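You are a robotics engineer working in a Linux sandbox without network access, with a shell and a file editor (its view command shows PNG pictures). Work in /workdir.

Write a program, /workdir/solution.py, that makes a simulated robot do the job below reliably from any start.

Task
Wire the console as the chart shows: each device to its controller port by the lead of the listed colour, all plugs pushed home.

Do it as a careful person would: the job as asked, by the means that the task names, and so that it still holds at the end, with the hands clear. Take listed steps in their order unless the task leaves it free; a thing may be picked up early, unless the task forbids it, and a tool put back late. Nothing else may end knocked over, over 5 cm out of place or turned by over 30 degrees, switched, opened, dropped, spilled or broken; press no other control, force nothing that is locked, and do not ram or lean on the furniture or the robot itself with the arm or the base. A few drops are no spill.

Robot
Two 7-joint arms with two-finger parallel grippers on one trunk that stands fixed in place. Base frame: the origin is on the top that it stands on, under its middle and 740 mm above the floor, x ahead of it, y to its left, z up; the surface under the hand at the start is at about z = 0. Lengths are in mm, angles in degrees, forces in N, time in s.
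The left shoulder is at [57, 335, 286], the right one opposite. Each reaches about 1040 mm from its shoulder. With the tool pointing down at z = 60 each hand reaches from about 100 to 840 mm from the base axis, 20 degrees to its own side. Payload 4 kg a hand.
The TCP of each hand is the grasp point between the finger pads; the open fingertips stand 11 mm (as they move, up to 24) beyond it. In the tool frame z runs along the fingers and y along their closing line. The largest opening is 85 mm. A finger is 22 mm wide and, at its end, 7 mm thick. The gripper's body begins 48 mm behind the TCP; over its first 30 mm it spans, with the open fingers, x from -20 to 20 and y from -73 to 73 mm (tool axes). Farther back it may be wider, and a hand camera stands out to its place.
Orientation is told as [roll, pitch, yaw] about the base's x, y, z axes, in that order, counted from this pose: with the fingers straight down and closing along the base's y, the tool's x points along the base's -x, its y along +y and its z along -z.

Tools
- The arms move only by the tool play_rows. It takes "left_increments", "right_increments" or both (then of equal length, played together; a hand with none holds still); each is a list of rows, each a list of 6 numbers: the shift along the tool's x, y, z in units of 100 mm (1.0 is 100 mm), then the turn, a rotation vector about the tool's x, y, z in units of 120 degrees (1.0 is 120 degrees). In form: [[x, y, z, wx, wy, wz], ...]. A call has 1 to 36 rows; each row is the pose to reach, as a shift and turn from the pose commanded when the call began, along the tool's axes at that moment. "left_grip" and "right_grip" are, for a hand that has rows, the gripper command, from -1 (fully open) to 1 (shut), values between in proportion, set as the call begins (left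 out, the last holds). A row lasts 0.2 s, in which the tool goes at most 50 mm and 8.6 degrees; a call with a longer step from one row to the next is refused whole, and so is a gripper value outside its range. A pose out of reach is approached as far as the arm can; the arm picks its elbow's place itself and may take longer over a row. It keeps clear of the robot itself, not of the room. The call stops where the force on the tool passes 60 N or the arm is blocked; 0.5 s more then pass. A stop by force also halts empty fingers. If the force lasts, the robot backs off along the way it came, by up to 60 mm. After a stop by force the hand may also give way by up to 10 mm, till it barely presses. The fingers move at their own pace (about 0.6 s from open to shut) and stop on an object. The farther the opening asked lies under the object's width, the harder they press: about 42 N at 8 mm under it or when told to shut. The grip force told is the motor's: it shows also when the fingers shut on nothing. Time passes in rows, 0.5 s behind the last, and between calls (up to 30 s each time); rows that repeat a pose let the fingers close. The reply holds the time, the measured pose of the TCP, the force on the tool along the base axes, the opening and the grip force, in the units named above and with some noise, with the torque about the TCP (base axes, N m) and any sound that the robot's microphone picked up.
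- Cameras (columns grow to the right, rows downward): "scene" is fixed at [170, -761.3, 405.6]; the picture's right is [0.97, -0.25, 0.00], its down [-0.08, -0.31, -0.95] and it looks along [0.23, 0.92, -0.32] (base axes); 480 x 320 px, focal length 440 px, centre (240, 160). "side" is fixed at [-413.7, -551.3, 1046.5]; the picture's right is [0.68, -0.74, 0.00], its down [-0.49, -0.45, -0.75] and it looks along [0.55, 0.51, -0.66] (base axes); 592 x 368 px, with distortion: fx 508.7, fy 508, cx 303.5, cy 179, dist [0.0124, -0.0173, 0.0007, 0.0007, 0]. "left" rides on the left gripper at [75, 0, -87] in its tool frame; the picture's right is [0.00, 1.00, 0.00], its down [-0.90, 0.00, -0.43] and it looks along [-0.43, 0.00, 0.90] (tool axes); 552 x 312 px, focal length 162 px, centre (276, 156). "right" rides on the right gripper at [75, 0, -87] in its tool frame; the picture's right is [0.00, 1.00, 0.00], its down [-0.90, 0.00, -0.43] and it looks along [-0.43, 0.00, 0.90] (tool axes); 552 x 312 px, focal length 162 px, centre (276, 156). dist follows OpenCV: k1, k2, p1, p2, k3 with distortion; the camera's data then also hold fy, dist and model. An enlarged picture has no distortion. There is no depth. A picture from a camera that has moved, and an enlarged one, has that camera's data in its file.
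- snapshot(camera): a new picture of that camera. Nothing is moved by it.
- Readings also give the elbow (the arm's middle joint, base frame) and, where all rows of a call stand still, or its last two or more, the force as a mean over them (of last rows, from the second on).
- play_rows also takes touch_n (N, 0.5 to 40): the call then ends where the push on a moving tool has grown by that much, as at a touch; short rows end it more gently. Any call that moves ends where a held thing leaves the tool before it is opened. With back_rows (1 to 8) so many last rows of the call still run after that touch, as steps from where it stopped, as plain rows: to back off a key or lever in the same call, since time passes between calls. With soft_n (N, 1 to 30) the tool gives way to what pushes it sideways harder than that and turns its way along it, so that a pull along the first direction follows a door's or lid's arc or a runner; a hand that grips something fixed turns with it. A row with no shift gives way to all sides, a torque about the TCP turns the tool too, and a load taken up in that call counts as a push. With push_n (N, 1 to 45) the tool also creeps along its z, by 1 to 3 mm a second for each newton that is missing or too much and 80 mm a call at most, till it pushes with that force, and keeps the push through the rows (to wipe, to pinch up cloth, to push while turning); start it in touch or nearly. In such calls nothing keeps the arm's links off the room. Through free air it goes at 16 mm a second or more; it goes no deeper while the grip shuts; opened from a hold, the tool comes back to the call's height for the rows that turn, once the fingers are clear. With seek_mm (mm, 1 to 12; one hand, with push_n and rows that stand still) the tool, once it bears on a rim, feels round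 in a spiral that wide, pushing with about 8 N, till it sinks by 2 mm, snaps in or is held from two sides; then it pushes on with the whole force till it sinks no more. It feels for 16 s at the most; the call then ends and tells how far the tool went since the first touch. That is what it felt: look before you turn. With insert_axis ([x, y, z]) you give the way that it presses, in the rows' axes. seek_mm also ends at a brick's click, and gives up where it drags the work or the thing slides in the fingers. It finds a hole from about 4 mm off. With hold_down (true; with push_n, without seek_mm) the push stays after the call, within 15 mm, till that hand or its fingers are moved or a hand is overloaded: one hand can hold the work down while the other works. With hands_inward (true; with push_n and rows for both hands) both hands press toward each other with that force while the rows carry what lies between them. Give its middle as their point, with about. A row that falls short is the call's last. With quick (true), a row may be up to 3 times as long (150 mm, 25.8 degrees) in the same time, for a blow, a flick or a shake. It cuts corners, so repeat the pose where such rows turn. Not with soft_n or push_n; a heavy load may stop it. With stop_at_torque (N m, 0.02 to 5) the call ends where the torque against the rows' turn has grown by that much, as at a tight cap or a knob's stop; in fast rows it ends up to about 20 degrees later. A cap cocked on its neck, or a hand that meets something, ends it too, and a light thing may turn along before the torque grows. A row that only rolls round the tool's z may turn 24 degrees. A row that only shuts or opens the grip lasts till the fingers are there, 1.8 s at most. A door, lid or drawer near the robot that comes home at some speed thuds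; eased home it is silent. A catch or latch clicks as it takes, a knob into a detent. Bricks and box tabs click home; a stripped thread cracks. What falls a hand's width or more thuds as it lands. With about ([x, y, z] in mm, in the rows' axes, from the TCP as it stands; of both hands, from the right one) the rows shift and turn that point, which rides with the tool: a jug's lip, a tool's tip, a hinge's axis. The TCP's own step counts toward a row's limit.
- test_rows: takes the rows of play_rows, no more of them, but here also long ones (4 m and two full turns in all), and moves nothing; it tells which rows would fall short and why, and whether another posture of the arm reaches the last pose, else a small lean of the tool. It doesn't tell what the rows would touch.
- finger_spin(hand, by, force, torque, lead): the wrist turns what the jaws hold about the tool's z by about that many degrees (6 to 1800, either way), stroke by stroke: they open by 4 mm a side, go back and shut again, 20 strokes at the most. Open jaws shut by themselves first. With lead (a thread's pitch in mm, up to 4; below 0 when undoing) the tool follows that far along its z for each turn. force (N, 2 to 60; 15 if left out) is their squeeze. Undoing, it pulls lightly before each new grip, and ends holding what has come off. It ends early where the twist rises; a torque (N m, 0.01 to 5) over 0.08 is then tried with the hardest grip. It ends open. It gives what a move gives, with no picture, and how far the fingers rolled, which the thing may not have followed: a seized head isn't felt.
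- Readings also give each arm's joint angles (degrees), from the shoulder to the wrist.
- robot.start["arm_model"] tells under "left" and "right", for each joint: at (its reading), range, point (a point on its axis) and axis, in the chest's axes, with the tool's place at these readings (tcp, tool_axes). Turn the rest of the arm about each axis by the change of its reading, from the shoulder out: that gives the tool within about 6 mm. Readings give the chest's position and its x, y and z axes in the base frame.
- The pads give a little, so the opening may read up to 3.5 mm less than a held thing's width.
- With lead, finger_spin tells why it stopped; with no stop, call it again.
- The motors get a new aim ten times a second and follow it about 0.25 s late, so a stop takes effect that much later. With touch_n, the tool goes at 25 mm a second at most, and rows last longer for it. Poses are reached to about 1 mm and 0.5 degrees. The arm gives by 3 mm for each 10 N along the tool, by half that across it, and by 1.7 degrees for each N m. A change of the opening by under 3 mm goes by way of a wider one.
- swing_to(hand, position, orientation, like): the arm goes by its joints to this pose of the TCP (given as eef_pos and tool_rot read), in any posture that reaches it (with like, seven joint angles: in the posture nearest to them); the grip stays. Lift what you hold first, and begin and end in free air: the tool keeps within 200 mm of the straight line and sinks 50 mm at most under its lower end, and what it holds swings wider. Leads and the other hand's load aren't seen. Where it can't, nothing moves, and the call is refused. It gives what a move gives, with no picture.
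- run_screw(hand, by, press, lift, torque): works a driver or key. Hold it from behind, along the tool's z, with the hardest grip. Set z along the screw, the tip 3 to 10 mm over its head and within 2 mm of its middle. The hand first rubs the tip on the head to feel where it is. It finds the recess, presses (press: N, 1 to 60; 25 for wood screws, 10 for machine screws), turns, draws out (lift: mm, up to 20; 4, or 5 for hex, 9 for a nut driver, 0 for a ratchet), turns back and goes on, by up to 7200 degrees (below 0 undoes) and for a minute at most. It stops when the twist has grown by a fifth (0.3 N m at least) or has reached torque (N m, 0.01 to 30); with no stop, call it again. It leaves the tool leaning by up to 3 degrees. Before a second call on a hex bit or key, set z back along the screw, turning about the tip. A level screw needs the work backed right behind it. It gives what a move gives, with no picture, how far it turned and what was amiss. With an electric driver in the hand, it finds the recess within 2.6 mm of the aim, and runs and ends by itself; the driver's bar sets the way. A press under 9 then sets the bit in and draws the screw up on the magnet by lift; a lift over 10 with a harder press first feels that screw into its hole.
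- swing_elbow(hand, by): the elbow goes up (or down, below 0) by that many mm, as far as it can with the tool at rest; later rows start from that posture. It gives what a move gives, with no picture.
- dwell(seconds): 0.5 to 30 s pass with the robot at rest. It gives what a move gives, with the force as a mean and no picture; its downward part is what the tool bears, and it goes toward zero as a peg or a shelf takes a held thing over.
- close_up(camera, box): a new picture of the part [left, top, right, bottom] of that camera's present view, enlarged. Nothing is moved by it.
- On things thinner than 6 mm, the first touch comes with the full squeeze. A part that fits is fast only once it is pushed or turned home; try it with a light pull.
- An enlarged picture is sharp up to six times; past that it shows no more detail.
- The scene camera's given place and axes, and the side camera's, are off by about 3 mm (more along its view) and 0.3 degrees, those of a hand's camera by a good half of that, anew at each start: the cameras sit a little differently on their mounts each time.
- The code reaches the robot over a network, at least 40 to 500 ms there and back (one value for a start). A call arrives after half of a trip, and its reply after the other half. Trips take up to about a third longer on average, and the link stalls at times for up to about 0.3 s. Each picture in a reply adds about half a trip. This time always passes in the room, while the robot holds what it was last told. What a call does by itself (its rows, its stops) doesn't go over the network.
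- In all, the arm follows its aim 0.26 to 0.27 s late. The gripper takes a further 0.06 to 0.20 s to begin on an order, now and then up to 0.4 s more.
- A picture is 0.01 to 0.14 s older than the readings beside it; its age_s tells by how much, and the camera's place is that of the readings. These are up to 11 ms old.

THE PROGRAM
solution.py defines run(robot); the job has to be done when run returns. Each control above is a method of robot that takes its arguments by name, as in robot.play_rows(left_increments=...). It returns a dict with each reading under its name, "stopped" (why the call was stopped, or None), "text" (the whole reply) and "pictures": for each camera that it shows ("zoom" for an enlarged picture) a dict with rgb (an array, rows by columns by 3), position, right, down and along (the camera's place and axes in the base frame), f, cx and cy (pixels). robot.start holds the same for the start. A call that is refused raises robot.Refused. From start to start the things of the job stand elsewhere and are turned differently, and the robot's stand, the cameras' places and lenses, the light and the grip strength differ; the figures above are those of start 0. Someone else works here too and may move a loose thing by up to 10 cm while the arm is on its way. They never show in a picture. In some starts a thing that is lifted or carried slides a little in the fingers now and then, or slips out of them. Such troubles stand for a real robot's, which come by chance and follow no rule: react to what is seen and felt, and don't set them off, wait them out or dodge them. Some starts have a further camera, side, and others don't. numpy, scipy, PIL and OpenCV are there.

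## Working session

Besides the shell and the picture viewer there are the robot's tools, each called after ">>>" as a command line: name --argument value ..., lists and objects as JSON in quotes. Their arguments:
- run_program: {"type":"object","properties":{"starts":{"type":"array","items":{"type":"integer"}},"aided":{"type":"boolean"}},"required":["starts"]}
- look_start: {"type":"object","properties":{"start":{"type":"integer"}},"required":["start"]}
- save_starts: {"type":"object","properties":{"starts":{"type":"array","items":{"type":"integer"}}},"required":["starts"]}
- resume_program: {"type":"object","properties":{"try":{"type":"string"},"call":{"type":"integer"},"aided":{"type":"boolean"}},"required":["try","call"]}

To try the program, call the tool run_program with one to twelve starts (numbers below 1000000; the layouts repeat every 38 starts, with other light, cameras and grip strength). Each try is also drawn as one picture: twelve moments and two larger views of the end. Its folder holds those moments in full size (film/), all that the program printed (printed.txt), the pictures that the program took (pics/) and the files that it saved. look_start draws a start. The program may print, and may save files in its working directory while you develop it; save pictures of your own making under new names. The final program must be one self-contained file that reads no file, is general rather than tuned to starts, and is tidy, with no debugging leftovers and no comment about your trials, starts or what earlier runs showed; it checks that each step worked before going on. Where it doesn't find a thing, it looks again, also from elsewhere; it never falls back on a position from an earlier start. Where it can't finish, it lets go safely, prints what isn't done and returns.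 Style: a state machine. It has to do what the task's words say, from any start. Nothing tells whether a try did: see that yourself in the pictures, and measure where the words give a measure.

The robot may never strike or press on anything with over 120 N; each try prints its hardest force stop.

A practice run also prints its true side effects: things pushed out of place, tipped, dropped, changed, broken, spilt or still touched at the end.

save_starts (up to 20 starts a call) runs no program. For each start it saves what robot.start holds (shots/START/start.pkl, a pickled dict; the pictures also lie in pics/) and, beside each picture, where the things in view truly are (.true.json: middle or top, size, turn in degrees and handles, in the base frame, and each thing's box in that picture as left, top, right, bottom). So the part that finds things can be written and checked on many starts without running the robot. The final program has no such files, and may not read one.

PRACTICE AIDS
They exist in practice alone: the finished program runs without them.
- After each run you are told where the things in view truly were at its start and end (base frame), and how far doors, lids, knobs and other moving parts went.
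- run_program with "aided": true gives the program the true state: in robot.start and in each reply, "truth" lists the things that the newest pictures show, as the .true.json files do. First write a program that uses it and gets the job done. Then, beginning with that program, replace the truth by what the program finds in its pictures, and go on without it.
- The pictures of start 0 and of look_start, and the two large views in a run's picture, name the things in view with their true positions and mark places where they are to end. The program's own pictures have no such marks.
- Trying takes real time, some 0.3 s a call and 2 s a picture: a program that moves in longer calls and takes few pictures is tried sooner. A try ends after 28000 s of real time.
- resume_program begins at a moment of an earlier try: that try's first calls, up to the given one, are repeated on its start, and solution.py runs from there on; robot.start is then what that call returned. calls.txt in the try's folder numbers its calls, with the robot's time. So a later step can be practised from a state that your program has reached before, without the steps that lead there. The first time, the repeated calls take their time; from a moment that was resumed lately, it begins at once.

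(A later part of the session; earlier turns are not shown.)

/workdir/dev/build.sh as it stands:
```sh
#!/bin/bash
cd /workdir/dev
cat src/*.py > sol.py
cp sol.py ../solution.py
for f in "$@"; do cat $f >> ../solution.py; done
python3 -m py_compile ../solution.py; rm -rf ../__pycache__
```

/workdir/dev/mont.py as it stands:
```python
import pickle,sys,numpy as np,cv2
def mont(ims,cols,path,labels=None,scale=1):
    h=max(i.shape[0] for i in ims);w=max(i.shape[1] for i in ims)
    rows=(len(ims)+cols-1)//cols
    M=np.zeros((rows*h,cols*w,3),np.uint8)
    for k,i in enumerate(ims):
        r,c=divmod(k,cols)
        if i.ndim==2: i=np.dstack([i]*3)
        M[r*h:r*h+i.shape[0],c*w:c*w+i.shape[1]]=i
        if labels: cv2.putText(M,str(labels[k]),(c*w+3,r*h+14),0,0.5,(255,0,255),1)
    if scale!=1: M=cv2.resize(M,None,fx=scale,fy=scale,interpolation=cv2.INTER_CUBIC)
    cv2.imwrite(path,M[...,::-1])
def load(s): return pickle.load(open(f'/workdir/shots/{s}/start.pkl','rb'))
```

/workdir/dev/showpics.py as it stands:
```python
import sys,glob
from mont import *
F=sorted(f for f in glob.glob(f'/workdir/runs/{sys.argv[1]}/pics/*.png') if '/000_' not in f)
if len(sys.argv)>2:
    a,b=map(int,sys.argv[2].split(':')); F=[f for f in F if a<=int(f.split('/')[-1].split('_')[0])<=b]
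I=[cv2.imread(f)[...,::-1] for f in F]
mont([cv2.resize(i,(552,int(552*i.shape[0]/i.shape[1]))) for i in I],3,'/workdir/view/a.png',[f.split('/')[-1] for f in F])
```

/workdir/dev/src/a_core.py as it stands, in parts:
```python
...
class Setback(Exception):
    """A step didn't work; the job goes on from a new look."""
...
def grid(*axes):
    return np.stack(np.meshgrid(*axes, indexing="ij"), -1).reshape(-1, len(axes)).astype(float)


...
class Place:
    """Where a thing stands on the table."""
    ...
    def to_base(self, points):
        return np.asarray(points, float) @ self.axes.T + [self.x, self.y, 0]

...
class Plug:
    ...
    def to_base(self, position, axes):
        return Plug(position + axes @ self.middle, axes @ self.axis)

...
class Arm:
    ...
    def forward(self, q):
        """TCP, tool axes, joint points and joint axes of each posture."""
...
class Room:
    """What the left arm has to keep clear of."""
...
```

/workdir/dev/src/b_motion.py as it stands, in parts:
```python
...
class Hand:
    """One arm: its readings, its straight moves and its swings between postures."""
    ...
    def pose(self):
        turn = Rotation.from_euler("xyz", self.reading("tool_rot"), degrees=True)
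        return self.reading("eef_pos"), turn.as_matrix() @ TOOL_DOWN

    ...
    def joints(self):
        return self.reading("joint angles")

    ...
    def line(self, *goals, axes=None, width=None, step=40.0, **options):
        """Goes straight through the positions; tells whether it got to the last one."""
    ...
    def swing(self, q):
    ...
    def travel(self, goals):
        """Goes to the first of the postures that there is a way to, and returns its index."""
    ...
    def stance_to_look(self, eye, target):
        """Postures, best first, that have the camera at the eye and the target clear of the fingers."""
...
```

View /workdir/view/a.png

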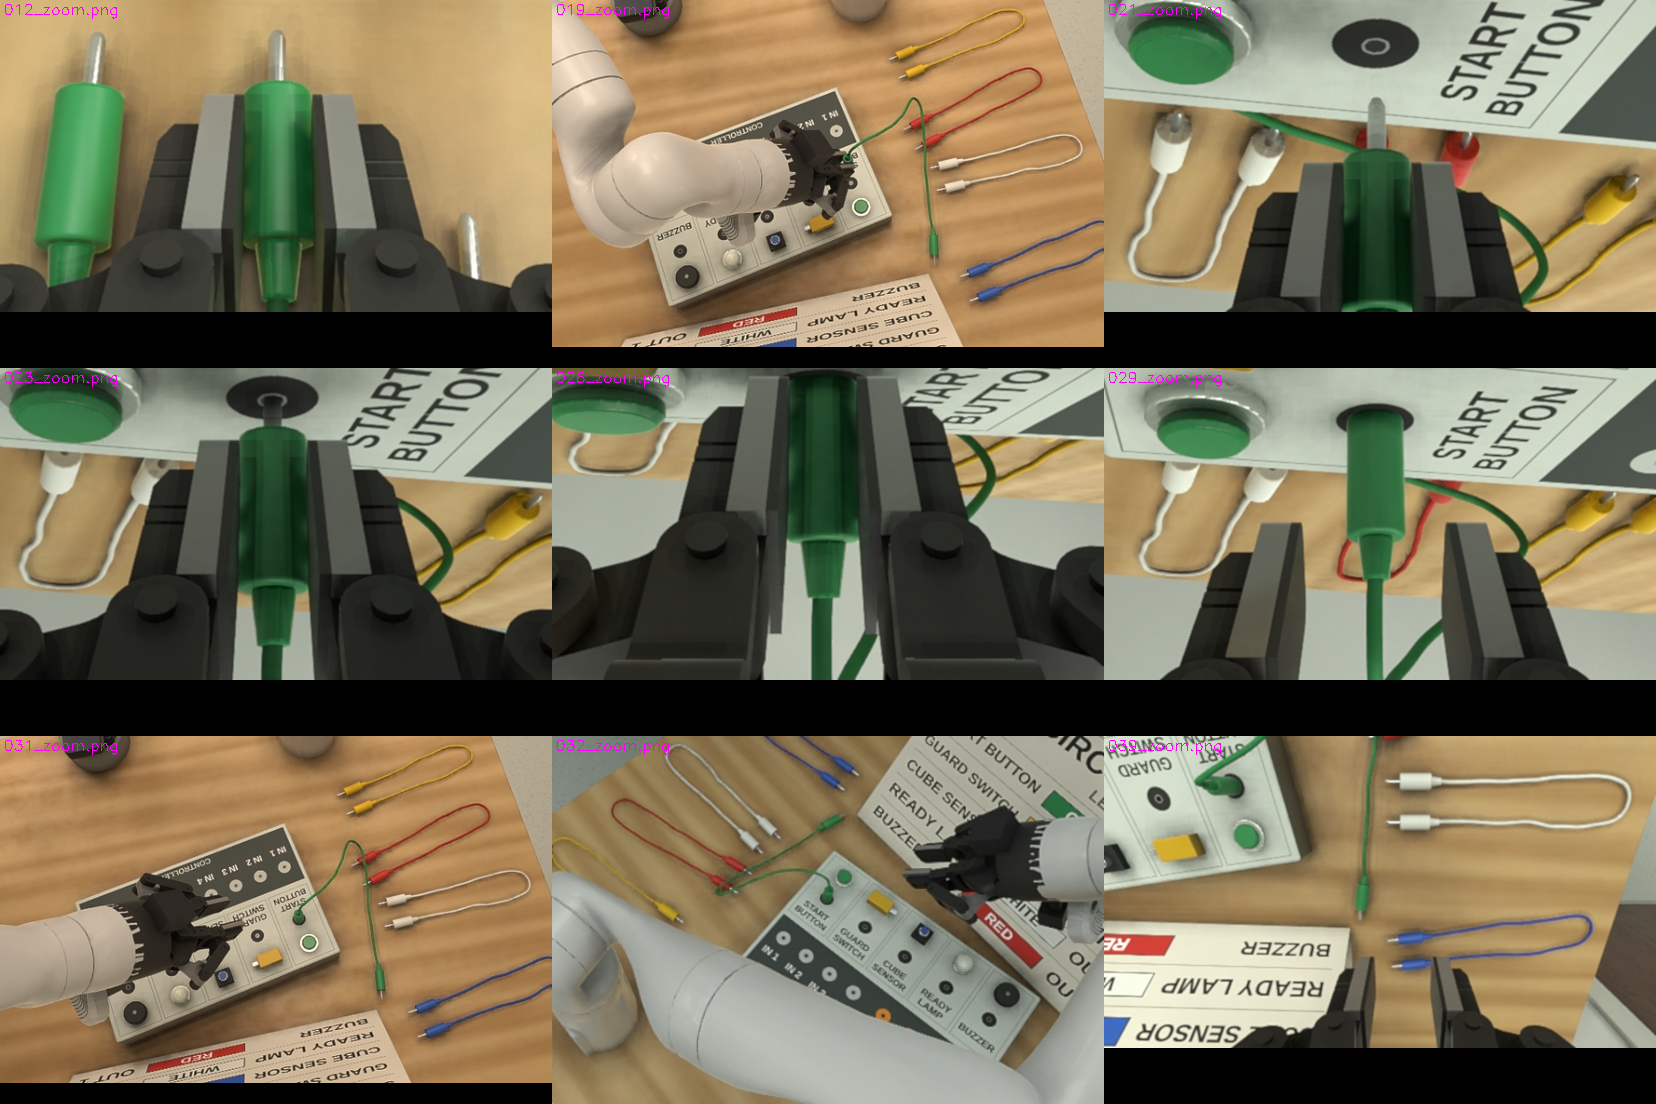

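```bash
cd /workdir/dev; python3 -c "
from mont import *
import json
I=[];L=[]
for s in range(28):
    d=load(s)
    if 'side' in d['pictures']:
        I.append(cv2.resize(d['pictures']['side']['rgb'],(480,300)));L.append(s)
print(len(I))
mont(I[:16],4,'../view/a.png',L)
d=load(0); print(d.keys()); print({k:[kk for kk in v] for k,v in d['pictures'].items()})
print(d['arm_model']['left']['range'])
for s in range(28):
    d=load(s); print(s,d['left_eef_pos'],d['right_eef_pos'],d['chest position'],{k:(v['rgb'].shape,round(v['f'])) for k,v in d['pictures'].items()})
"; cat ../runs/007_start6/pics/021_zoom.json
```

```text
28
dict_keys(['stopped', 'text', 'time_s', 'left_eef_pos', 'left_tool_rot', 'left_force', 'left_wrist_torque', 'left_grip_width', 'left_finger_force', 'left_joint angles', 'left_elbow', 'right_eef_pos', 'right_tool_rot', 'right_force', 'right_wrist_torque', 'right_grip_width', 'right_finger_force', 'right_joint angles', 'right_elbow', 'chest position', 'chest axes', 'pictures', 'arm_model'])
{'scene': ['position', 'right', 'down', 'along', 'f', 'cx', 'cy', 'age_s', 'rgb'], 'right': ['position', 'right', 'down', 'along', 'f', 'cx', 'cy', 'age_s', 'rgb'], 'left': ['position', 'right', 'down', 'along', 'f', 'cx', 'cy', 'age_s', 'rgb'], 'side': ['position', 'right', 'down', 'along', 'f', 'cx', 'cy', 'fy', 'dist', 'model', 'age_s', 'rgb']}
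[[-175.0, 175.0], [-126.0, 126.0], [-175.0, 175.0], [2.0, 145.0], [-175.0, 175.0], [-117.0, 117.0], [-175.0, 175.0]]
0 [421.2, 623.3, 275.3] [375.4, 24.1, 286.1] [-0.1, 0.2, 285.8] {'scene': ((320, 480, 3), 440), 'right': ((312, 552, 3), 162), 'left': ((312, 552, 3), 162), 'side': ((368, 592, 3), 509)}
1 [444.4, 461.2, 346.7] [370.7, 65.1, 265.5] [-0.1, 0.0, 285.7] {'scene': ((320, 480, 3), 440), 'right': ((312, 552, 3), 162), 'left': ((312, 552, 3), 162), 'side': ((368, 592, 3), 509)}
2 [425.5, 460.6, 325.1] [375.6, 20.4, 328.8] [-0.0, 0.0, 285.6] {'scene': ((320, 480, 3), 440), 'right': ((312, 552, 3), 162), 'left': ((312, 552, 3), 162), 'side': ((368, 592, 3), 509)}
3 [428.8, 480.4, 258.8] [376.0, 0.9, 326.8] [0.2, -0.0, 285.8] {'scene': ((320, 480, 3), 440), 'right': ((312, 552, 3), 162), 'left': ((312, 552, 3), 162), 'side': ((368, 592, 3), 509)}
4 [420.1, 624.2, 283.8] [372.6, 52.3, 332.8] [0.0, -0.1, 285.8] {'scene': ((320, 480, 3), 409), 'right': ((312, 552, 3), 162), 'left': ((312, 552, 3), 162), 'side': ((368, 592, 3), 509)}
5 [464.3, 619.3, 305.7] [376.3, 5.9, 282.5] [-0.1, -0.0, 285.9] {'scene': ((320, 480, 3), 401), 'right': ((312, 552, 3), 162), 'left': ((312, 552, 3), 162), 'side': ((368, 592, 3), 509)}
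6 [510.8, 527.7, 295.5] [375.8, 14.2, 345.9] [0.0, -0.0, 285.7] {'scene': ((320, 480, 3), 440), 'right': ((312, 552, 3), 162), 'left': ((312, 552, 3), 162), 'side': ((368, 592, 3), 499)}
7 [463.7, 592.4, 291.9] [369.6, 71.1, 323.1] [-0.0, -0.1, 285.8] {'scene': ((320, 480, 3), 406), 'right': ((312, 552, 3), 162), 'left': ((312, 552, 3), 162), 'side': ((368, 592, 3), 509)}
8 [340.0, 309.3, 358.5] [374.1, 40.1, 291.1] [0.1, -0.1, 285.8] {'scene': ((320, 480, 3), 440), 'right': ((312, 552, 3), 162), 'left': ((312, 552, 3), 162), 'side': ((368, 592, 3), 464)}
9 [433.2, 453.4, 256.8] [375.4, 23.3, 351.1] [0.1, 0.1, 285.8] {'scene': ((320, 480, 3), 386), 'right': ((312, 552, 3), 162), 'left': ((312, 552, 3), 162), 'side': ((368, 592, 3), 457)}
10 [423.3, 496.3, 294.8] [373.3, 46.7, 346.8] [-0.1, -0.0, 285.8] {'scene': ((320, 480, 3), 440), 'right': ((312, 552, 3), 162), 'left': ((312, 552, 3), 162), 'side': ((368, 592, 3), 478)}
11 [461.4, 505.0, 355.6] [373.3, 44.1, 299.7] [0.1, -0.1, 286.0] {'scene': ((320, 480, 3), 428), 'right': ((312, 552, 3), 162), 'left': ((312, 552, 3), 162), 'side': ((368, 592, 3), 501)}
12 [402.5, 471.2, 359.1] [375.7, 18.8, 293.6] [0.1, 0.1, 285.8] {'scene': ((320, 480, 3), 427), 'right': ((312, 552, 3), 162), 'left': ((312, 552, 3), 162), 'side': ((368, 592, 3), 499)}
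13 [433.3, 615.2, 279.7] [372.6, 52.6, 280.8] [0.0, -0.0, 285.7] {'scene': ((320, 480, 3), 440), 'right': ((312, 552, 3), 162), 'left': ((312, 552, 3), 162), 'side': ((368, 592, 3), 509)}
14 [405.0, 562.2, 298.3] [372.5, 52.6, 235.8] [0.1, 0.1, 285.9] {'scene': ((320, 480, 3), 440), 'right': ((312, 552, 3), 162), 'left': ((312, 552, 3), 162), 'side': ((368, 592, 3), 509)}
15 [468.2, 417.1, 256.7] [375.6, -22.3, 290.5] [0.0, -0.0, 286.0] {'scene': ((320, 480, 3), 440), 'right': ((312, 552, 3), 162), 'left': ((312, 552, 3), 162), 'side': ((368, 592, 3), 484)}
16 [453.5, 572.0, 303.9] [375.5, 22.4, 327.8] [0.0, -0.0, 285.9] {'scene': ((320, 480, 3), 440), 'right': ((312, 552, 3), 162), 'left': ((312, 552, 3), 162), 'side': ((368, 592, 3), 487)}
17 [466.1, 481.6, 334.9] [375.9, 7.7, 357.6] [0.1, -0.0, 285.6] {'scene': ((320, 480, 3), 440), 'right': ((312, 552, 3), 162), 'left': ((312, 552, 3), 162), 'side': ((368, 592, 3), 492)}
18 [413.7, 471.1, 354.1] [369.8, 70.0, 354.2] [0.2, -0.0, 285.8] {'scene': ((320, 480, 3), 405), 'right': ((312, 552, 3), 162), 'left': ((312, 552, 3), 162), 'side': ((368, 592, 3), 443)}
19 [475.1, 533.6, 289.9] [376.3, 4.4, 297.0] [-0.1, 0.2, 285.8] {'scene': ((320, 480, 3), 440), 'right': ((312, 552, 3), 162), 'left': ((312, 552, 3), 162), 'side': ((368, 592, 3), 509)}
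20 [453.3, 600.8, 271.8] [373.8, 43.4, 353.9] [0.1, -0.1, 285.7] {'scene': ((320, 480, 3), 428), 'right': ((312, 552, 3), 162), 'left': ((312, 552, 3), 162), 'side': ((368, 592, 3), 509)}
21 [430.9, 455.2, 259.3] [376.0, 15.4, 327.4] [0.0, -0.1, 285.8] {'scene': ((320, 480, 3), 440), 'right': ((312, 552, 3), 162), 'left': ((312, 552, 3), 162), 'side': ((368, 592, 3), 509)}
22 [467.3, 579.0, 276.1] [374.6, 35.0, 284.3] [-0.0, -0.0, 285.8] {'scene': ((320, 480, 3), 402), 'right': ((312, 552, 3), 162), 'left': ((312, 552, 3), 162), 'side': ((368, 592, 3), 500)}
23 [437.6, 612.1, 306.9] [451.5, 87.6, 276.5] [-0.1, 0.1, 285.7] {'scene': ((320, 480, 3), 415), 'right': ((312, 552, 3), 162), 'left': ((312, 552, 3), 162), 'side': ((368, 592, 3), 509)}
24 [406.1, 477.7, 327.2] [376.2, -12.0, 315.8] [-0.1, 0.1, 285.7] {'scene': ((320, 480, 3), 432), 'right': ((312, 552, 3), 162), 'left': ((312, 552, 3), 162), 'side': ((368, 592, 3), 500)}
25 [448.5, 583.4, 332.5] [372.7, 52.3, 334.5] [-0.0, -0.1, 285.9] {'scene': ((320, 480, 3), 440), 'right': ((312, 552, 3), 162), 'left': ((312, 552, 3), 162), 'side': ((368, 592, 3), 509)}
26 [467.5, 594.6, 277.9] [376.2, 4.3, 296.9] [-0.1, -0.1, 285.8] {'scene': ((320, 480, 3), 405), 'right': ((312, 552, 3), 162), 'left': ((312, 552, 3), 162), 'side': ((368, 592, 3), 509)}
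27 [424.7, 621.4, 267.3] [370.4, 66.9, 287.2] [0.2, 0.1, 285.8] {'scene': ((320, 480, 3), 440), 'right': ((312, 552, 3), 162), 'left': ((312, 552, 3), 162), 'side': ((368, 592, 3), 509)}
{"position": [417.5, 127.1, 129.7], "right": [-0.94, -0.3412, -0.0027], "down": [-0.1704, 0.4627, 0.8699], "along": [-0.2956, 0.8183, -0.4931], "f": 743.7, "cx": 273.2, "cy": 99.9, "age_s": 0.041}
```

View /workdir/view/a.png

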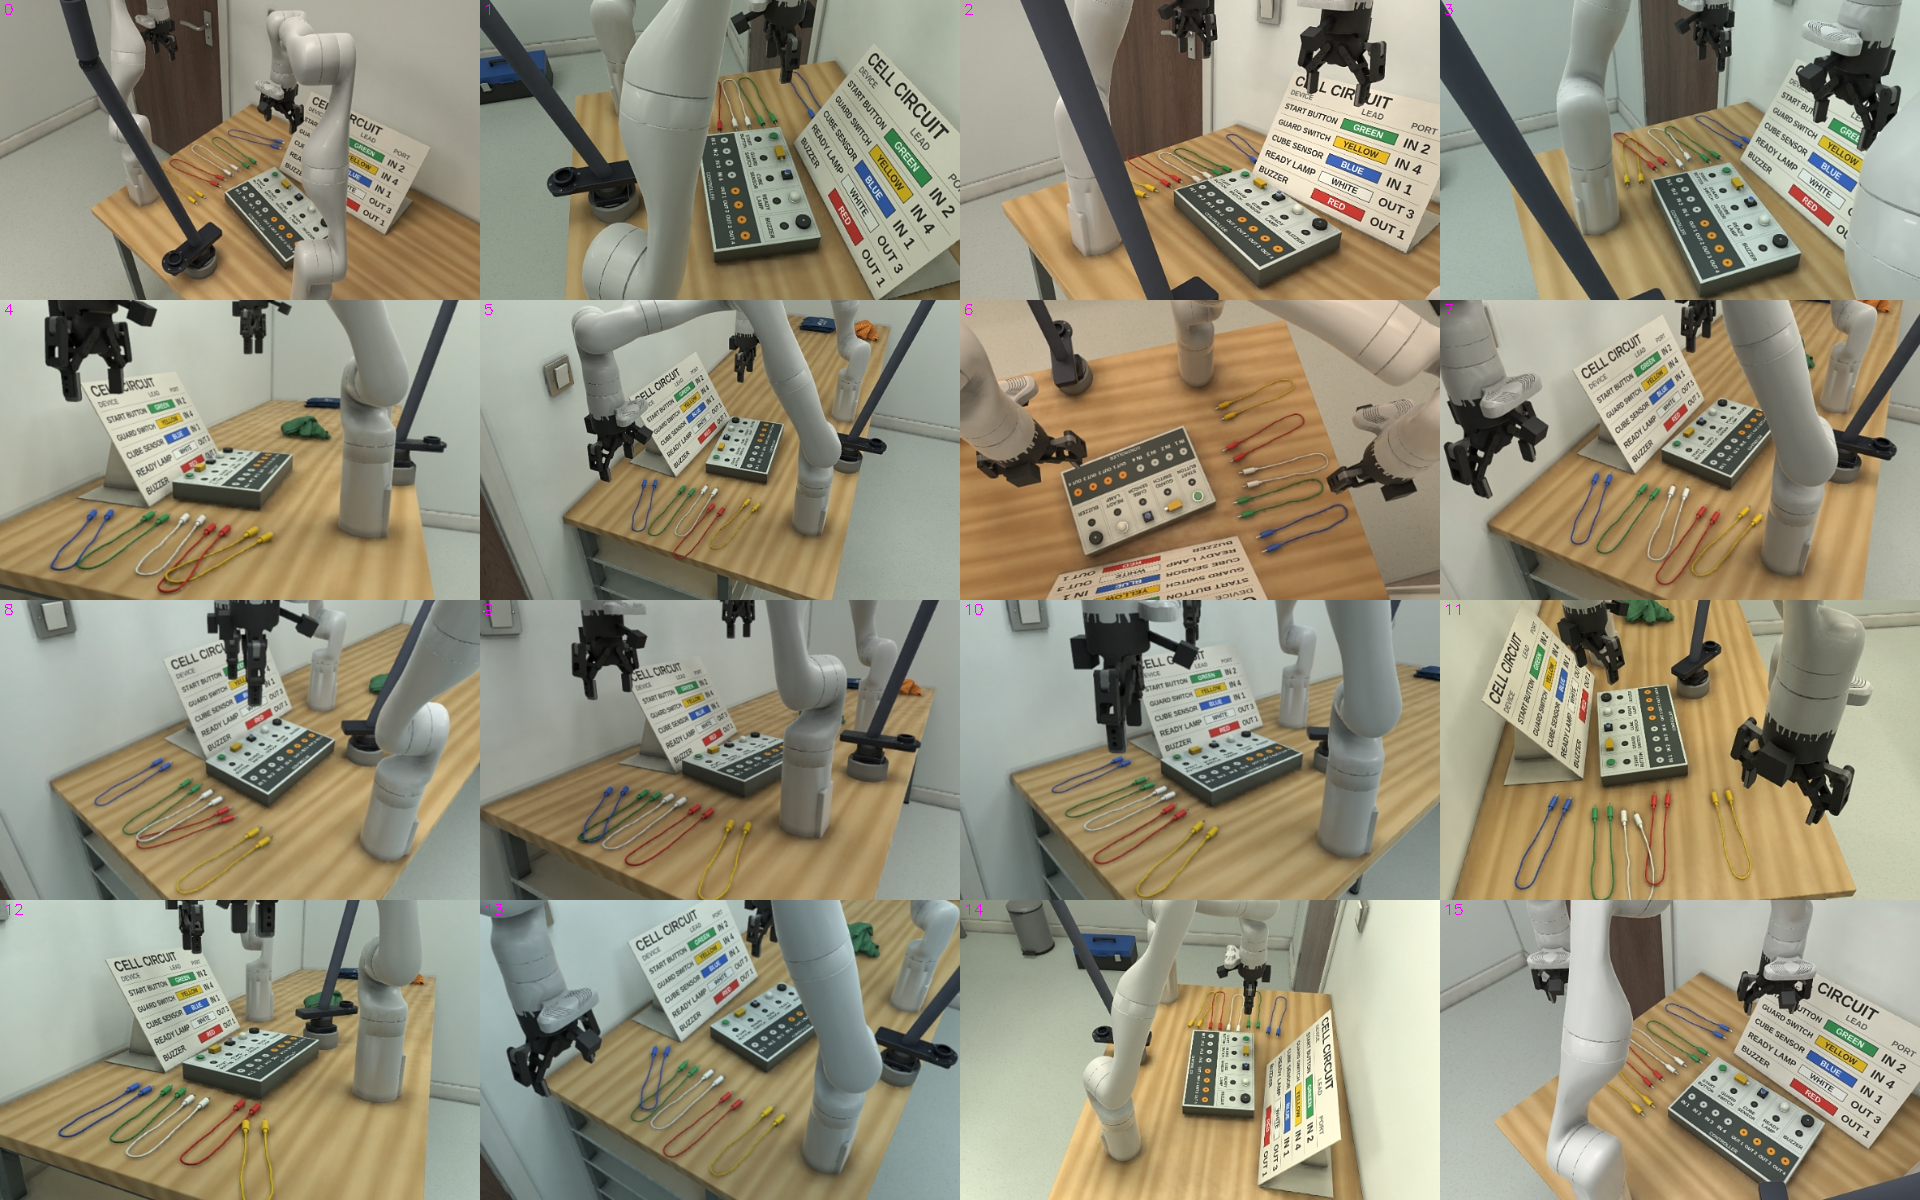

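```bash
cd /workdir/dev; cat > src/c_view.py <<'EOF'


# ---------------------------------------------------------------- pictures

class View:
    """A picture of the hand camera with the camera's place, corrected for how it sits on its mount."""

    def __init__(self, picture, mount):
        self.rgb = np.asarray(picture["rgb"])[..., :3].astype(np.float32)
        self.f, self.centre = picture["f"], np.array([picture["cx"], picture["cy"]]) - 0.5
        given = np.column_stack([picture[name] for name in ("right", "down", "along")])
        self.given = np.array(picture["position"], float), Rotation.from_matrix(given).as_matrix()
        self.remount(mount)

    def remount(self, mount):
        position, axes = self.given
        self.position = position + axes @ mount[:3]
        self.axes = axes @ Rotation.from_rotvec(mount[3:6], degrees=True).as_matrix()

    def depth(self, points):
        return (points - self.position) @ self.axes[:, 2]

    def project(self, points):
        local = (np.asarray(points, float) - self.position) @ self.axes
        return self.centre + self.f * local[..., :2] / np.maximum(local[..., 2:], 1.0)

    def rays(self, pixels):
        flat = (pixels - self.centre) / self.f
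        return np.concatenate([flat, np.ones_like(flat[..., :1])], -1) @ self.axes.T

    def at_height(self, pixels, z):
        """Where the rays through the pixels meet a level plane."""
        rays = self.rays(pixels)
        return self.position + rays * ((z - self.position[2]) / np.minimum(rays[..., 2], -1e-3))[..., None]

    def holds(self, pixels, rim=0):
        size = np.array(self.rgb.shape[1::-1])
        return ((pixels >= rim) & (pixels <= size - 1 - rim)).all(-1)

    def sample(self, image, points):
        return lookup(image, self.project(points))


def lookup(image, pixels):
    """The image's values between its pixels."""
    flat = np.clip(pixels, -1e4, 1e4).reshape(-1, 2).astype(np.float32)
    padded = np.pad(flat, ((0, -len(flat) % 1024), (0, 0))).reshape(-1, 1024, 2)
    values = cv2.remap(image, padded, None, cv2.INTER_LINEAR, borderMode=cv2.BORDER_REPLICATE)
    return values.reshape(-1, *image.shape[2:])[:len(flat)].reshape(*pixels.shape[:-1], *image.shape[2:])


class Eye:
    """The camera on a hand."""

    def __init__(self, robot, hand):
        self.robot, self.hand = robot, hand
        self.lens = robot.start["pictures"][hand.side]
        self.mount = np.zeros(6)

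    def shoot(self, points):
        """A picture from where the hand is, enlarged as far as it still takes in the points."""
        position, axes = self.hand.pose
        local = (np.asarray(points, float) - position - axes @ CAMERA_AT) @ axes @ CAMERA_AXES
        size = np.array(self.lens["rgb"].shape[1::-1], float)
        pixels = [self.lens["cx"], self.lens["cy"]] + self.lens["f"] * local[:, :2] / np.maximum(local[:, 2:], 1.0)
        low, high = np.clip(pixels.min(0) - 3, 0, size), np.clip(pixels.max(0) + 3, 0, size)
        share = max(((high - low) / size).max(), 1 / 6)
        if share > 0.9:
            return View(self.robot.snapshot(camera=self.hand.side)["pictures"][self.hand.side], self.mount)
        half = share * size / 2
        middle = np.clip((low + high) / 2, half, size - half)
        box = np.r_[middle - half, middle + half].tolist()
        return View(self.robot.close_up(camera=self.hand.side, box=box)["pictures"]["zoom"], self.mount)

    def go(self, places, target):
        """Takes the camera to the first of the places that it can look at the target from."""
        for place in places:
            try:
                self.hand.travel(self.hand.stance_to_look(place, target)[:6])
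                return
            except Setback:
                continue
        raise Setback("the camera can't be brought to look there")
EOF
cat > gather.py <<'EOF'

import json
def run(robot):
    room = Room()
    left, right = Hand(robot, 'left', room), Hand(robot, 'right', room)
    eye = Eye(robot, left)
    right.line(right.pose[0] * [1, 1, 0] + 430 * UP, step=48)
    park = np.array([0, -30, 0, 100, 0, 95, right.joints[6]])
    print(right.swing(park))
    left.line(left.pose[0] * [1, 1, 0] + 430 * UP, step=48, width=OPEN)
    _, _, j, _ = right.arm.forward(right.joints); j = j[0]
    room.posts += [(j[0] * [1, 1, 0], j[1], 55), (j[1], j[3], 55), (j[3], j[5], 55), (j[5], right.pose[0], 100),
                   (left.arm.shoulder * [1, 1, 0], left.arm.shoulder, 50)]
    eye.go([np.array([330, 120, 560.])], np.array([335, 120, 0.]))
    v = eye.shoot(grid((50, 650), (-300, 500), (0,)))
    T = robot.log[-1][2]['truth'] + robot.start['truth']
    print([t for t in T if 'lead' not in t['name'] and 'plug' not in t['name']])
    c = [t for t in T if 'console' in t['name']]
    k = [t for t in T if 'chart' in t['name']]
    if c:
        room.console = Place(*c[0]['centre'][:2], c[0]['yaw'])
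    if k:
        p = Place(*k[0]['centre'][:2], k[0]['yaw']); room.chart = Place(*p.to_base([0, -96, 0])[:2], p.yaw)
    else:
        room.chart = Place(*room.console.to_base([0, 135, 0])[:2], room.console.yaw)
    if not c:
        room.console = Place(*room.chart.to_base([0, -150, 0])[:2], room.chart.yaw)
    room.wall = Place(*room.chart.to_base([0, 231, 0])[:2], room.chart.yaw)
    C = room.console
    corners = C.to_base(grid((-165, 165), (-110, 110), (DECK,)))
    eye.go([room.chart.to_base([0, -230, 330])], room.chart.to_base([0, 55, 105]))
    eye.shoot(room.chart.to_base([[x, h * np.sin(CARD_LEAN), h * np.cos(CARD_LEAN)] for x in (-225, 225) for h in (0, 250)]))
    for place in ([0, -10, 330], [150, -90, 270], [-190, -20, 260]):
        eye.go([C.to_base(place)], C.to_base([0, 0, DECK]))
        eye.shoot(corners)
    eye.go([C.to_base([-300, 0, 360])], C.to_base([-301, 0, 0]))
    eye.shoot(C.to_base(grid((-170, -480), (-280, 300), (0,))))
    for y in (-130, 30, 190):
        eye.shoot(C.to_base(grid((-180, -310), (y - 100, y + 100), (0,))))
EOF
./build.sh gather.py wrap.py; cd ..; python3 - <<'EOF'
import json,glob
for s in range(28):
    T={}
    for f in glob.glob(f'shots/{s}/pics/*.true.json'):
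        for t in json.load(open(f))['things']:
            T[t['name']]=t
    print(s,[(n,t['centre'],t['yaw'],t['foot_top_z']) for n,t in T.items() if 'lead' not in n and 'plug' not in n])
EOF
```

```text
0 [('wiring console', [286.0, -64.0, 32.0], -103.0, [0.0, 63.0])]
1 [('wiring console', [297.0, -37.0, 32.0], -94.0, [0.0, 63.0])]
2 [('wiring chart', [594.0, 103.0, 133.0], -90.0, [0.0, 265.0])]
3 [('wiring chart', [572.0, 171.0, 133.0], -89.0, [0.0, 265.0])]
4 [('wiring console', [377.0, 157.0, 32.0], -90.0, [0.0, 63.0])]
5 [('wiring console', [343.0, 57.0, 32.0], -85.0, [0.0, 63.0])]
6 [('wiring console', [353.0, 117.0, 32.0], -81.0, [0.0, 63.0])]
7 [('wiring chart', [559.0, 21.0, 133.0], -93.0, [0.0, 265.0])]
8 [('wiring console', [266.0, 24.0, 32.0], -132.0, [0.0, 63.0])]
9 [('wiring chart', [551.0, 58.0, 133.0], -84.0, [0.0, 265.0])]
10 [('wiring console', [271.0, 40.0, 32.0], -138.0, [0.0, 63.0])]
11 [('wiring console', [256.0, 17.0, 32.0], -131.0, [0.0, 63.0])]
12 [('wiring chart', [381.0, -155.0, 133.0], -136.0, [0.0, 265.0])]
13 [('wiring console', [347.0, 8.0, 32.0], -102.0, [0.0, 63.0])]
14 [('wiring console', [303.0, -46.0, 32.0], -88.0, [0.0, 63.0])]
15 [('wiring chart', [400.0, -196.0, 133.0], -137.0, [0.0, 265.0])]Traceback (most recent call last):
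  File "<stdin>", line 7, in <module>
KeyError: 'yaw'
```

>>> run_program --starts '[0,10,12]' --aided true

```text
start 0: the program ran to its end; ended at 36 s after 21 calls; force stops 0; side effects: none; picture: runs/008_start0/film.png
truly, at the start (base frame, mm): green lead middle [415.0, 288.0, 2.0]; green plug middle [388.0, 171.0, 7.0], turned -140.0 degrees; green plug middle [423.0, 169.0, 7.0], turned -9.0 degrees; yellow lead middle [162.0, 309.0, 2.0]; yellow plug middle [145.0, 191.0, 7.0], turned -8.0 degrees; yellow plug middle [180.0, 192.0, 7.0], turned -33.0 degrees; blue lead middle [520.0, 275.0, 2.0]; blue plug middle [541.0, 157.0, 7.0], turned -158.0 degrees; blue plug middle [574.0, 168.0, 7.0], turned 12.0 degrees; white lead middle [335.0, 311.0, 2.0]; white plug middle [318.0, 193.0, 7.0], turned -136.0 degrees; white plug middle [353.0, 193.0, 7.0], turned -4.0 degrees; red lead middle [240.0, 310.0, 2.0]; red plug middle [248.0, 190.0, 7.0], turned -144.0 degrees; red plug middle [282.0, 198.0, 7.0], turned 9.0 degrees; wiring console middle [286.0, -64.0, 32.0], turned -103.0 degrees
truly, at the end (base frame, mm): green lead middle [415.0, 288.0, 2.0]; green plug middle [388.0, 171.0, 7.0], turned -140.0 degrees; green plug middle [423.0, 169.0, 7.0], turned -9.0 degrees; yellow lead middle [162.0, 309.0, 2.0]; yellow plug middle [145.0, 191.0, 7.0], turned -8.0 degrees; yellow plug middle [180.0, 192.0, 7.0], turned -33.0 degrees; blue lead middle [520.0, 275.0, 2.0]; blue plug middle [541.0, 157.0, 7.0], turned -158.0 degrees; blue plug middle [574.0, 168.0, 7.0], turned 12.0 degrees; white lead middle [335.0, 311.0, 2.0]; white plug middle [318.0, 193.0, 7.0], turned -136.0 degrees; white plug middle [353.0, 193.0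, 7.0], turned -4.0 degrees; red lead middle [240.0, 310.0, 2.0]; red plug middle [248.0, 190.0, 7.0], turned -144.0 degrees; red plug middle [282.0, 198.0, 7.0], turned 9.0 degrees; wiring console middle [286.0, -64.0, 32.0], turned -103.0 degrees
truly, parts that move: door lever turns from 0 (shut) to 40 (open) degrees: -0 at the start, -0 to -0 on the way, -0 at the end
                                                                                                                                                                                                                                                                                                                                                                                                                                                                                                                                                                                                                                                                                                                                                                                                                                                                                                                                                                                                                                                                                                                                                                                                                                                                                                                                                                                                                                                                                                                                                                                                                                                                                                                                                                                                                                                                                                                                                                                                                                                                                                      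                                                                                                                                                                                                                                                                                                                                                                                                                                                                                    real 30 s

start 10: the program ran to its end; ended at 35 s after 18 calls; force stops 0; side effects: none; picture: runs/008_start10/film.png
truly, at the start (base frame, mm): green lead middle [574.0, 209.0, 2.0]; green plug middle [478.0, 138.0, 7.0], turned 179.0 degrees; green plug middle [502.0, 113.0, 7.0], turned -50.0 degrees; yellow lead middle [385.0, 414.0, 2.0]; yellow plug middle [314.0, 319.0, 7.0], turned -36.0 degrees; yellow plug middle [345.0, 302.0, 7.0], turned -62.0 degrees; blue lead middle [652.0, 100.0, 2.0]; blue plug middle [565.0, 19.0, 7.0], turned 145.0 degrees; blue plug middle [592.0, -3.0, 7.0], turned -46.0 degrees; white lead middle [516.0, 254.0, 2.0]; white plug middle [420.0, 183.0, 7.0], turned -109.0 degrees; white plug middle [445.0, 158.0, 7.0], turned -50.0 degrees; red lead middle [470.0, 343.0, 2.0]; red plug middle [385.0, 258.0, 7.0], turned 167.0 degrees; red plug middle [413.0, 238.0, 7.0], turned -40.0 degrees; wiring console middle [271.0, 40.0, 32.0], turned -138.0 degrees
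truly, at the end (base frame, mm): green lead middle [574.0, 209.0, 2.0]; green plug middle [478.0, 138.0, 7.0], turned 179.0 degrees; green plug middle [502.0, 113.0, 7.0], turned -50.0 degrees; yellow lead middle [385.0, 414.0, 2.0]; yellow plug middle [314.0, 319.0, 7.0], turned -36.0 degrees; yellow plug middle [345.0, 302.0, 7.0], turned -62.0 degrees; blue lead middle [652.0, 100.0, 2.0]; blue plug middle [565.0, 19.0, 7.0], turned 145.0 degrees; blue plug middle [592.0, -3.0, 7.0], turned -46.0 degrees; white lead middle [516.0, 254.0, 2.0]; white plug middle [420.0, 183.0, 7.0], turned -109.0 degrees; white plug middle [445.0, 158.0, 7.0], turned -50.0 degrees; red lead middle [470.0, 343.0, 2.0]; red plug middle [385.0, 258.0, 7.0], turned 167.0 degrees; red plug middle [413.0, 238.0, 7.0], turned -40.0 degrees; wiring console middle [271.0, 40.0, 32.0], turned -138.0 degrees
                                                                                                                                                                                                                                                                                                                                                                                                                                                                                                                                                                                                                                                                                                                                                                                                                                                                                                                                                                                                                                                                                                                                                                                                                                                                                                                                                                                                                                                                                                                                                             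                                                                                                                                                                                                                                                                                                                                                                                                                                                                                                                                                                                                                                                                                                                                                                                                                                                                                                                                                                                                                             real 30 s

start 12: the program ran to its end; ended at 39 s after 20 calls; force stops 0; side effects: none; picture: runs/008_start12/film.png
truly, at the start (base frame, mm): green lead middle [542.0, 266.0, 2.0]; green plug middle [453.0, 188.0, 7.0], turned -177.0 degrees; green plug middle [479.0, 165.0, 7.0], turned -45.0 degrees; yellow lead middle [399.0, 486.0, 2.0]; yellow plug middle [340.0, 383.0, 7.0], turned -35.0 degrees; yellow plug middle [373.0, 370.0, 7.0], turned -34.0 degrees; blue lead middle [620.0, 217.0, 2.0]; blue plug middle [521.0, 151.0, 7.0], turned 136.0 degrees; blue plug middle [544.0, 125.0, 7.0], turned -55.0 degrees; white lead middle [516.0, 325.0, 2.0]; white plug middle [420.0, 254.0, 7.0], turned -109.0 degrees; white plug middle [445.0, 229.0, 7.0], turned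 -50.0 degrees; red lead middle [431.0, 379.0, 2.0]; red plug middle [331.0, 314.0, 7.0], turned 156.0 degrees; red plug middle [354.0, 288.0, 7.0], turned -52.0 degrees; wiring chart middle [381.0, -155.0, 133.0], turned -136.0 degrees
truly, at the end (base frame, mm): green lead middle [542.0, 266.0, 2.0]; green plug middle [453.0, 188.0, 7.0], turned -177.0 degrees; green plug middle [479.0, 165.0, 7.0], turned -45.0 degrees; yellow lead middle [399.0, 486.0, 2.0]; yellow plug middle [340.0, 383.0, 7.0], turned -35.0 degrees; yellow plug middle [373.0, 370.0, 7.0], turned -34.0 degrees; blue lead middle [620.0, 217.0, 2.0]; blue plug middle [521.0, 151.0, 7.0], turned 136.0 degrees; blue plug middle [544.0, 125.0, 7.0], turned -55.0 degrees; white lead middle [516.0, 325.0, 2.0]; white plug middle [420.0, 254.0, 7.0], turned -109.0 degrees; white plug middle [445.0, 229.0, 7.0], turned -50.0 degrees; red lead middle [431.0, 379.0, 2.0]; red plug middle [331.0, 314.0, 7.0], turned 156.0 degrees; red plug middle [354.0, 288.0, 7.0], turned -52.0 degrees; wiring console middle [242.0, 97.0, 32.0], turned -142.0 degrees
                                                                                                                                                                                                                                                                                                                                                                                                                                                                                                                                                                                                                                                                                                                                                                                                                                                                                                                                                                                                                                                                                                                                                                                                                                                                                                             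                                                                                                                                                                                                                                                                                                                                                                                                                                                                                                                                                                                                                                                                                                                                                                                                                                                                                                                                                                                                                                                                                                                                                                                                                                                                             real 33 s
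```

```bash
cd /workdir; ls runs; for r in $(ls -d runs/* | tail -3); do ls -l --time-style=full-iso $r/printed.txt; cut -c1-220 $r/printed.txt | head -50; done
```

```text
003_start7
004_start6
005_start14
006_start6
007_start6
008_start0
008_start10
008_start12
-rw-r--r-- 1 agent agent 5597 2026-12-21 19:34:51.474955286 +0000 runs/008_start0/printed.txt
   [1] t=1.2 (1) play_ r [375.8, 23.4, 430.3] F [-0.4, 0.9, -0.2] w 85.0 q [47, 23, -2, 54, 1, 102, 132]
   [2] t=4.4 (2) swing r [224.9, -328.2, 458.9] F [1.1, -0.8, 0.6] w 85.0 q [0, -30, 0, 100, 0, 95, 132]
True
   [3] t=5.8 (1) play_ l [421.9, 622.7, 431.3] F [1.0, 0.2, -0.4] w 25.5 q [-28, 22, 19, 57, -7, 102, -136]
   [4] t=9.1 (2) swing l [295.6, 60.0, 468.7] F [-0.4, 0.2, -0.5] w 25.5 q [26, 10, -34, 67, 10, 105, -117]
   [5] close_up
[{'name': 'wiring console', 'centre': [286.0, -64.0, 32.0], 'size': [320.0, 210.0, 63.0], 'yaw': -103.0, 'tilt': 0, 'foot_top_z': [0.0, 63.0]}]
   [6] t=16.0 (4) swing l [300.1, -7.7, 303.4] F [0.8, -0.3, 0.1] w 25.5 q [21, 23, -83, 124, 77, 78, -3]
   [7] close_up
   [8] t=18.8 (2) swing l [279.6, 6.9, 238.6] F [-0.5, -0.1, 0.8] w 25.5 q [2, 38, -85, 104, 42, 72, -8]
   [9] close_up
   [10] t=23.5 (3) swing l [188.7, -87.1, 225.0] F [-0.5, -0.3, 0.9] w 25.5 q [82, 39, -15, 79, 32, 93, -19]
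   [11] close_up
   [12] t=25.7 (1) swing l [228.6, -59.5, 385.7] F [-0.3, 0.9, 0.4] w 25.5 q [75, 15, 0, 76, 12, 90, -40]
   [13] t=27.9 (1) swing l [267.6, -31.9, 385.3] F [0.6, -0.2, 0.1] w 25.5 q [64, 10, 17, 83, -16, 84, -60]
   [14] t=30.1 (1) swing l [307.0, -4.9, 385.1] F [0.9, 0.9, -0.1] w 25.5 q [57, 6, 34, 99, -43, 78, -80]
   [15] t=31.9 (1) swing l [346.0, 22.6, 223.8] F [0.0, 0.3, -0.5] w 25.5 q [56, 21, 48, 120, -63, 66, -100]
   [16] close_up
   [17] t=35.2 (2) swing l [388.8, 168.3, 269.3] F [-0.2, 0.2, 0.2] w 25.5 q [80, 22, 72, 101, -19, 75, -124]
   [18] close_up
   [19] close_up
   [20] close_up
   [21] close_up



                                                                                                                                                                                                                            
-rw-r--r-- 1 agent agent 5408 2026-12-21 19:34:51.538955286 +0000 runs/008_start10/printed.txt
   [1] t=1.1 (1) play_ r [372.8, 47.4, 430.4] F [-0.1, 0.7, 0.2] w 85.2 q [50, 26, 0, 50, 0, 104, 130]
   [2] t=4.3 (2) swing r [224.9, -329.0, 458.6] F [0.0, 0.3, 0.4] w 85.2 q [1, -30, 0, 100, 0, 95, 130]
True
   [3] t=6.1 (1) play_ l [421.9, 494.5, 428.3] F [-0.5, 0.3, -0.6] w 25.6 q [1, 13, 35, 72, -8, 98, -148]
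   [4] t=10.3 (3) swing l [270.4, 85.3, 468.0] F [0.5, -0.2, 0.0] w 25.6 q [44, 2, -9, 75, 4, 102, -82]
   [5] close_up
[{'name': 'wiring chart', 'centre': [380.0, -221.0, 133.0], 'size': [420.0, 193.0, 265.0], 'yaw': -136.0, 'tilt': 0, 'foot_top_z': [0.0, 265.0]}, {'name': 'wiring console', 'centre': [271.0, 40.0, 32.0], 'size': [320.0, 
   [6] t=20.1 (6) swing l [211.9, -84.8, 323.6] F [-0.9, 0.4, 0.1] w 25.6 q [19, 28, -99, 124, 82, 72, 94]
   [7] close_up
   [8] t=23.1 (2) swing l [336.0, 45.2, 240.2] F [-0.5, 0.5, -0.4] w 25.6 q [-5, 47, -89, 99, 45, 82, 89]
   [9] close_up
   [10] t=26.9 (2) swing l [200.2, -26.3, 227.0] F [-0.1, -0.2, 0.3] w 25.6 q [57, 34, -56, 105, 54, 88, 83]
   [11] close_up
   [12] t=32.3 (3) swing l [315.7, 191.1, 180.3] F [-0.9, 0.4, 0.0] w 25.6 q [-4, 27, 0, 116, -32, 71, 79]
   [13] close_up
   [14] t=34.9 (2) swing l [459.4, 300.9, 269.1] F [-0.5, -0.8, -1.0] w 25.6 q [2, 13, 1, 98, -3, 66, 60]
   [15] close_up
   [16] close_up
   [17] close_up
   [18] close_up



                                                                                                                                                                                                                            
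-rw-r--r-- 1 agent agent 5633 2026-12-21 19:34:53.674955265 +0000 runs/008_start12/printed.txt
   [1] t=1.3 (1) play_ r [375.7, 18.4, 430.3] F [0.2, 0.3, -0.3] w 85.1 q [48, 23, 0, 55, 0, 102, 132]
   [2] t=4.4 (2) swing r [224.8, -328.9, 459.3] F [0.6, 0.1, 0.4] w 85.1 q [0, -30, 0, 100, 0, 95, 133]
True
   [3] t=6.0 (1) play_ l [402.6, 471.9, 430.3] F [0.3, -0.3, -0.1] w 25.5 q [10, 8, 40, 76, -5, 97, -151]
   [4] t=8.9 (2) swing l [295.4, 59.6, 467.8] F [-0.9, 0.7, 0.8] w 25.5 q [51, 8, -1, 69, 4, 104, -111]
   [5] close_up
[{'name': 'wiring chart', 'centre': [381.0, -155.0, 133.0], 'size': [420.0, 193.0, 265.0], 'yaw': -136.0, 'tilt': 0, 'foot_top_z': [0.0, 265.0]}, {'name': 'wiring chart', 'centre': [381.0, -155.0, 133.0], 'size': [420.0,
   [6] t=13.2 (3) swing l [254.3, 20.5, 445.9] F [-0.5, -0.4, -0.6] w 25.5 q [105, 2, 75, 87, -30, 94, -111]
   [7] t=16.9 (3) swing l [213.5, -19.3, 324.1] F [0.3, -1.2, 0.3] w 25.5 q [157, 58, 139, 134, -67, 60, -110]
   [8] close_up
   [9] t=20.3 (2) swing l [144.8, -7.8, 237.9] F [0.1, -0.5, -0.1] w 25.5 q [142, 28, 89, 112, -26, 67, -74]
   [10] close_up
   [11] t=25.5 (3) swing l [142.9, -28.7, 281.6] F [0.2, 0.7, 0.9] w 25.5 q [111, 19, 24, 94, 13, 80, 5]
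   [12] t=30.4 (3) swing l [141.6, -49.0, 225.1] F [-0.3, 0.3, -0.3] w 25.5 q [77, 32, -37, 98, 44, 86, 86]
   [13] close_up
   [14] t=35.5 (3) swing l [314.0, 170.5, 146.8] F [0.2, 0.2, -0.7] w 25.5 q [-4, 34, -3, 116, -34, 67, 142]
   [15] close_up
   [16] t=38.2 (2) swing l [486.6, 265.1, 269.4] F [0.4, 0.3, 1.3] w 25.5 q [6, 21, -2, 88, -1, 74, 143]
   [17] close_up
   [18] close_up
   [19] close_up
   [20] close_up



                                                                                                                                                                                                                            
```

```bash
cd /workdir/dev; python3 showpics.py 008_start10
```

```text
(no output)
```

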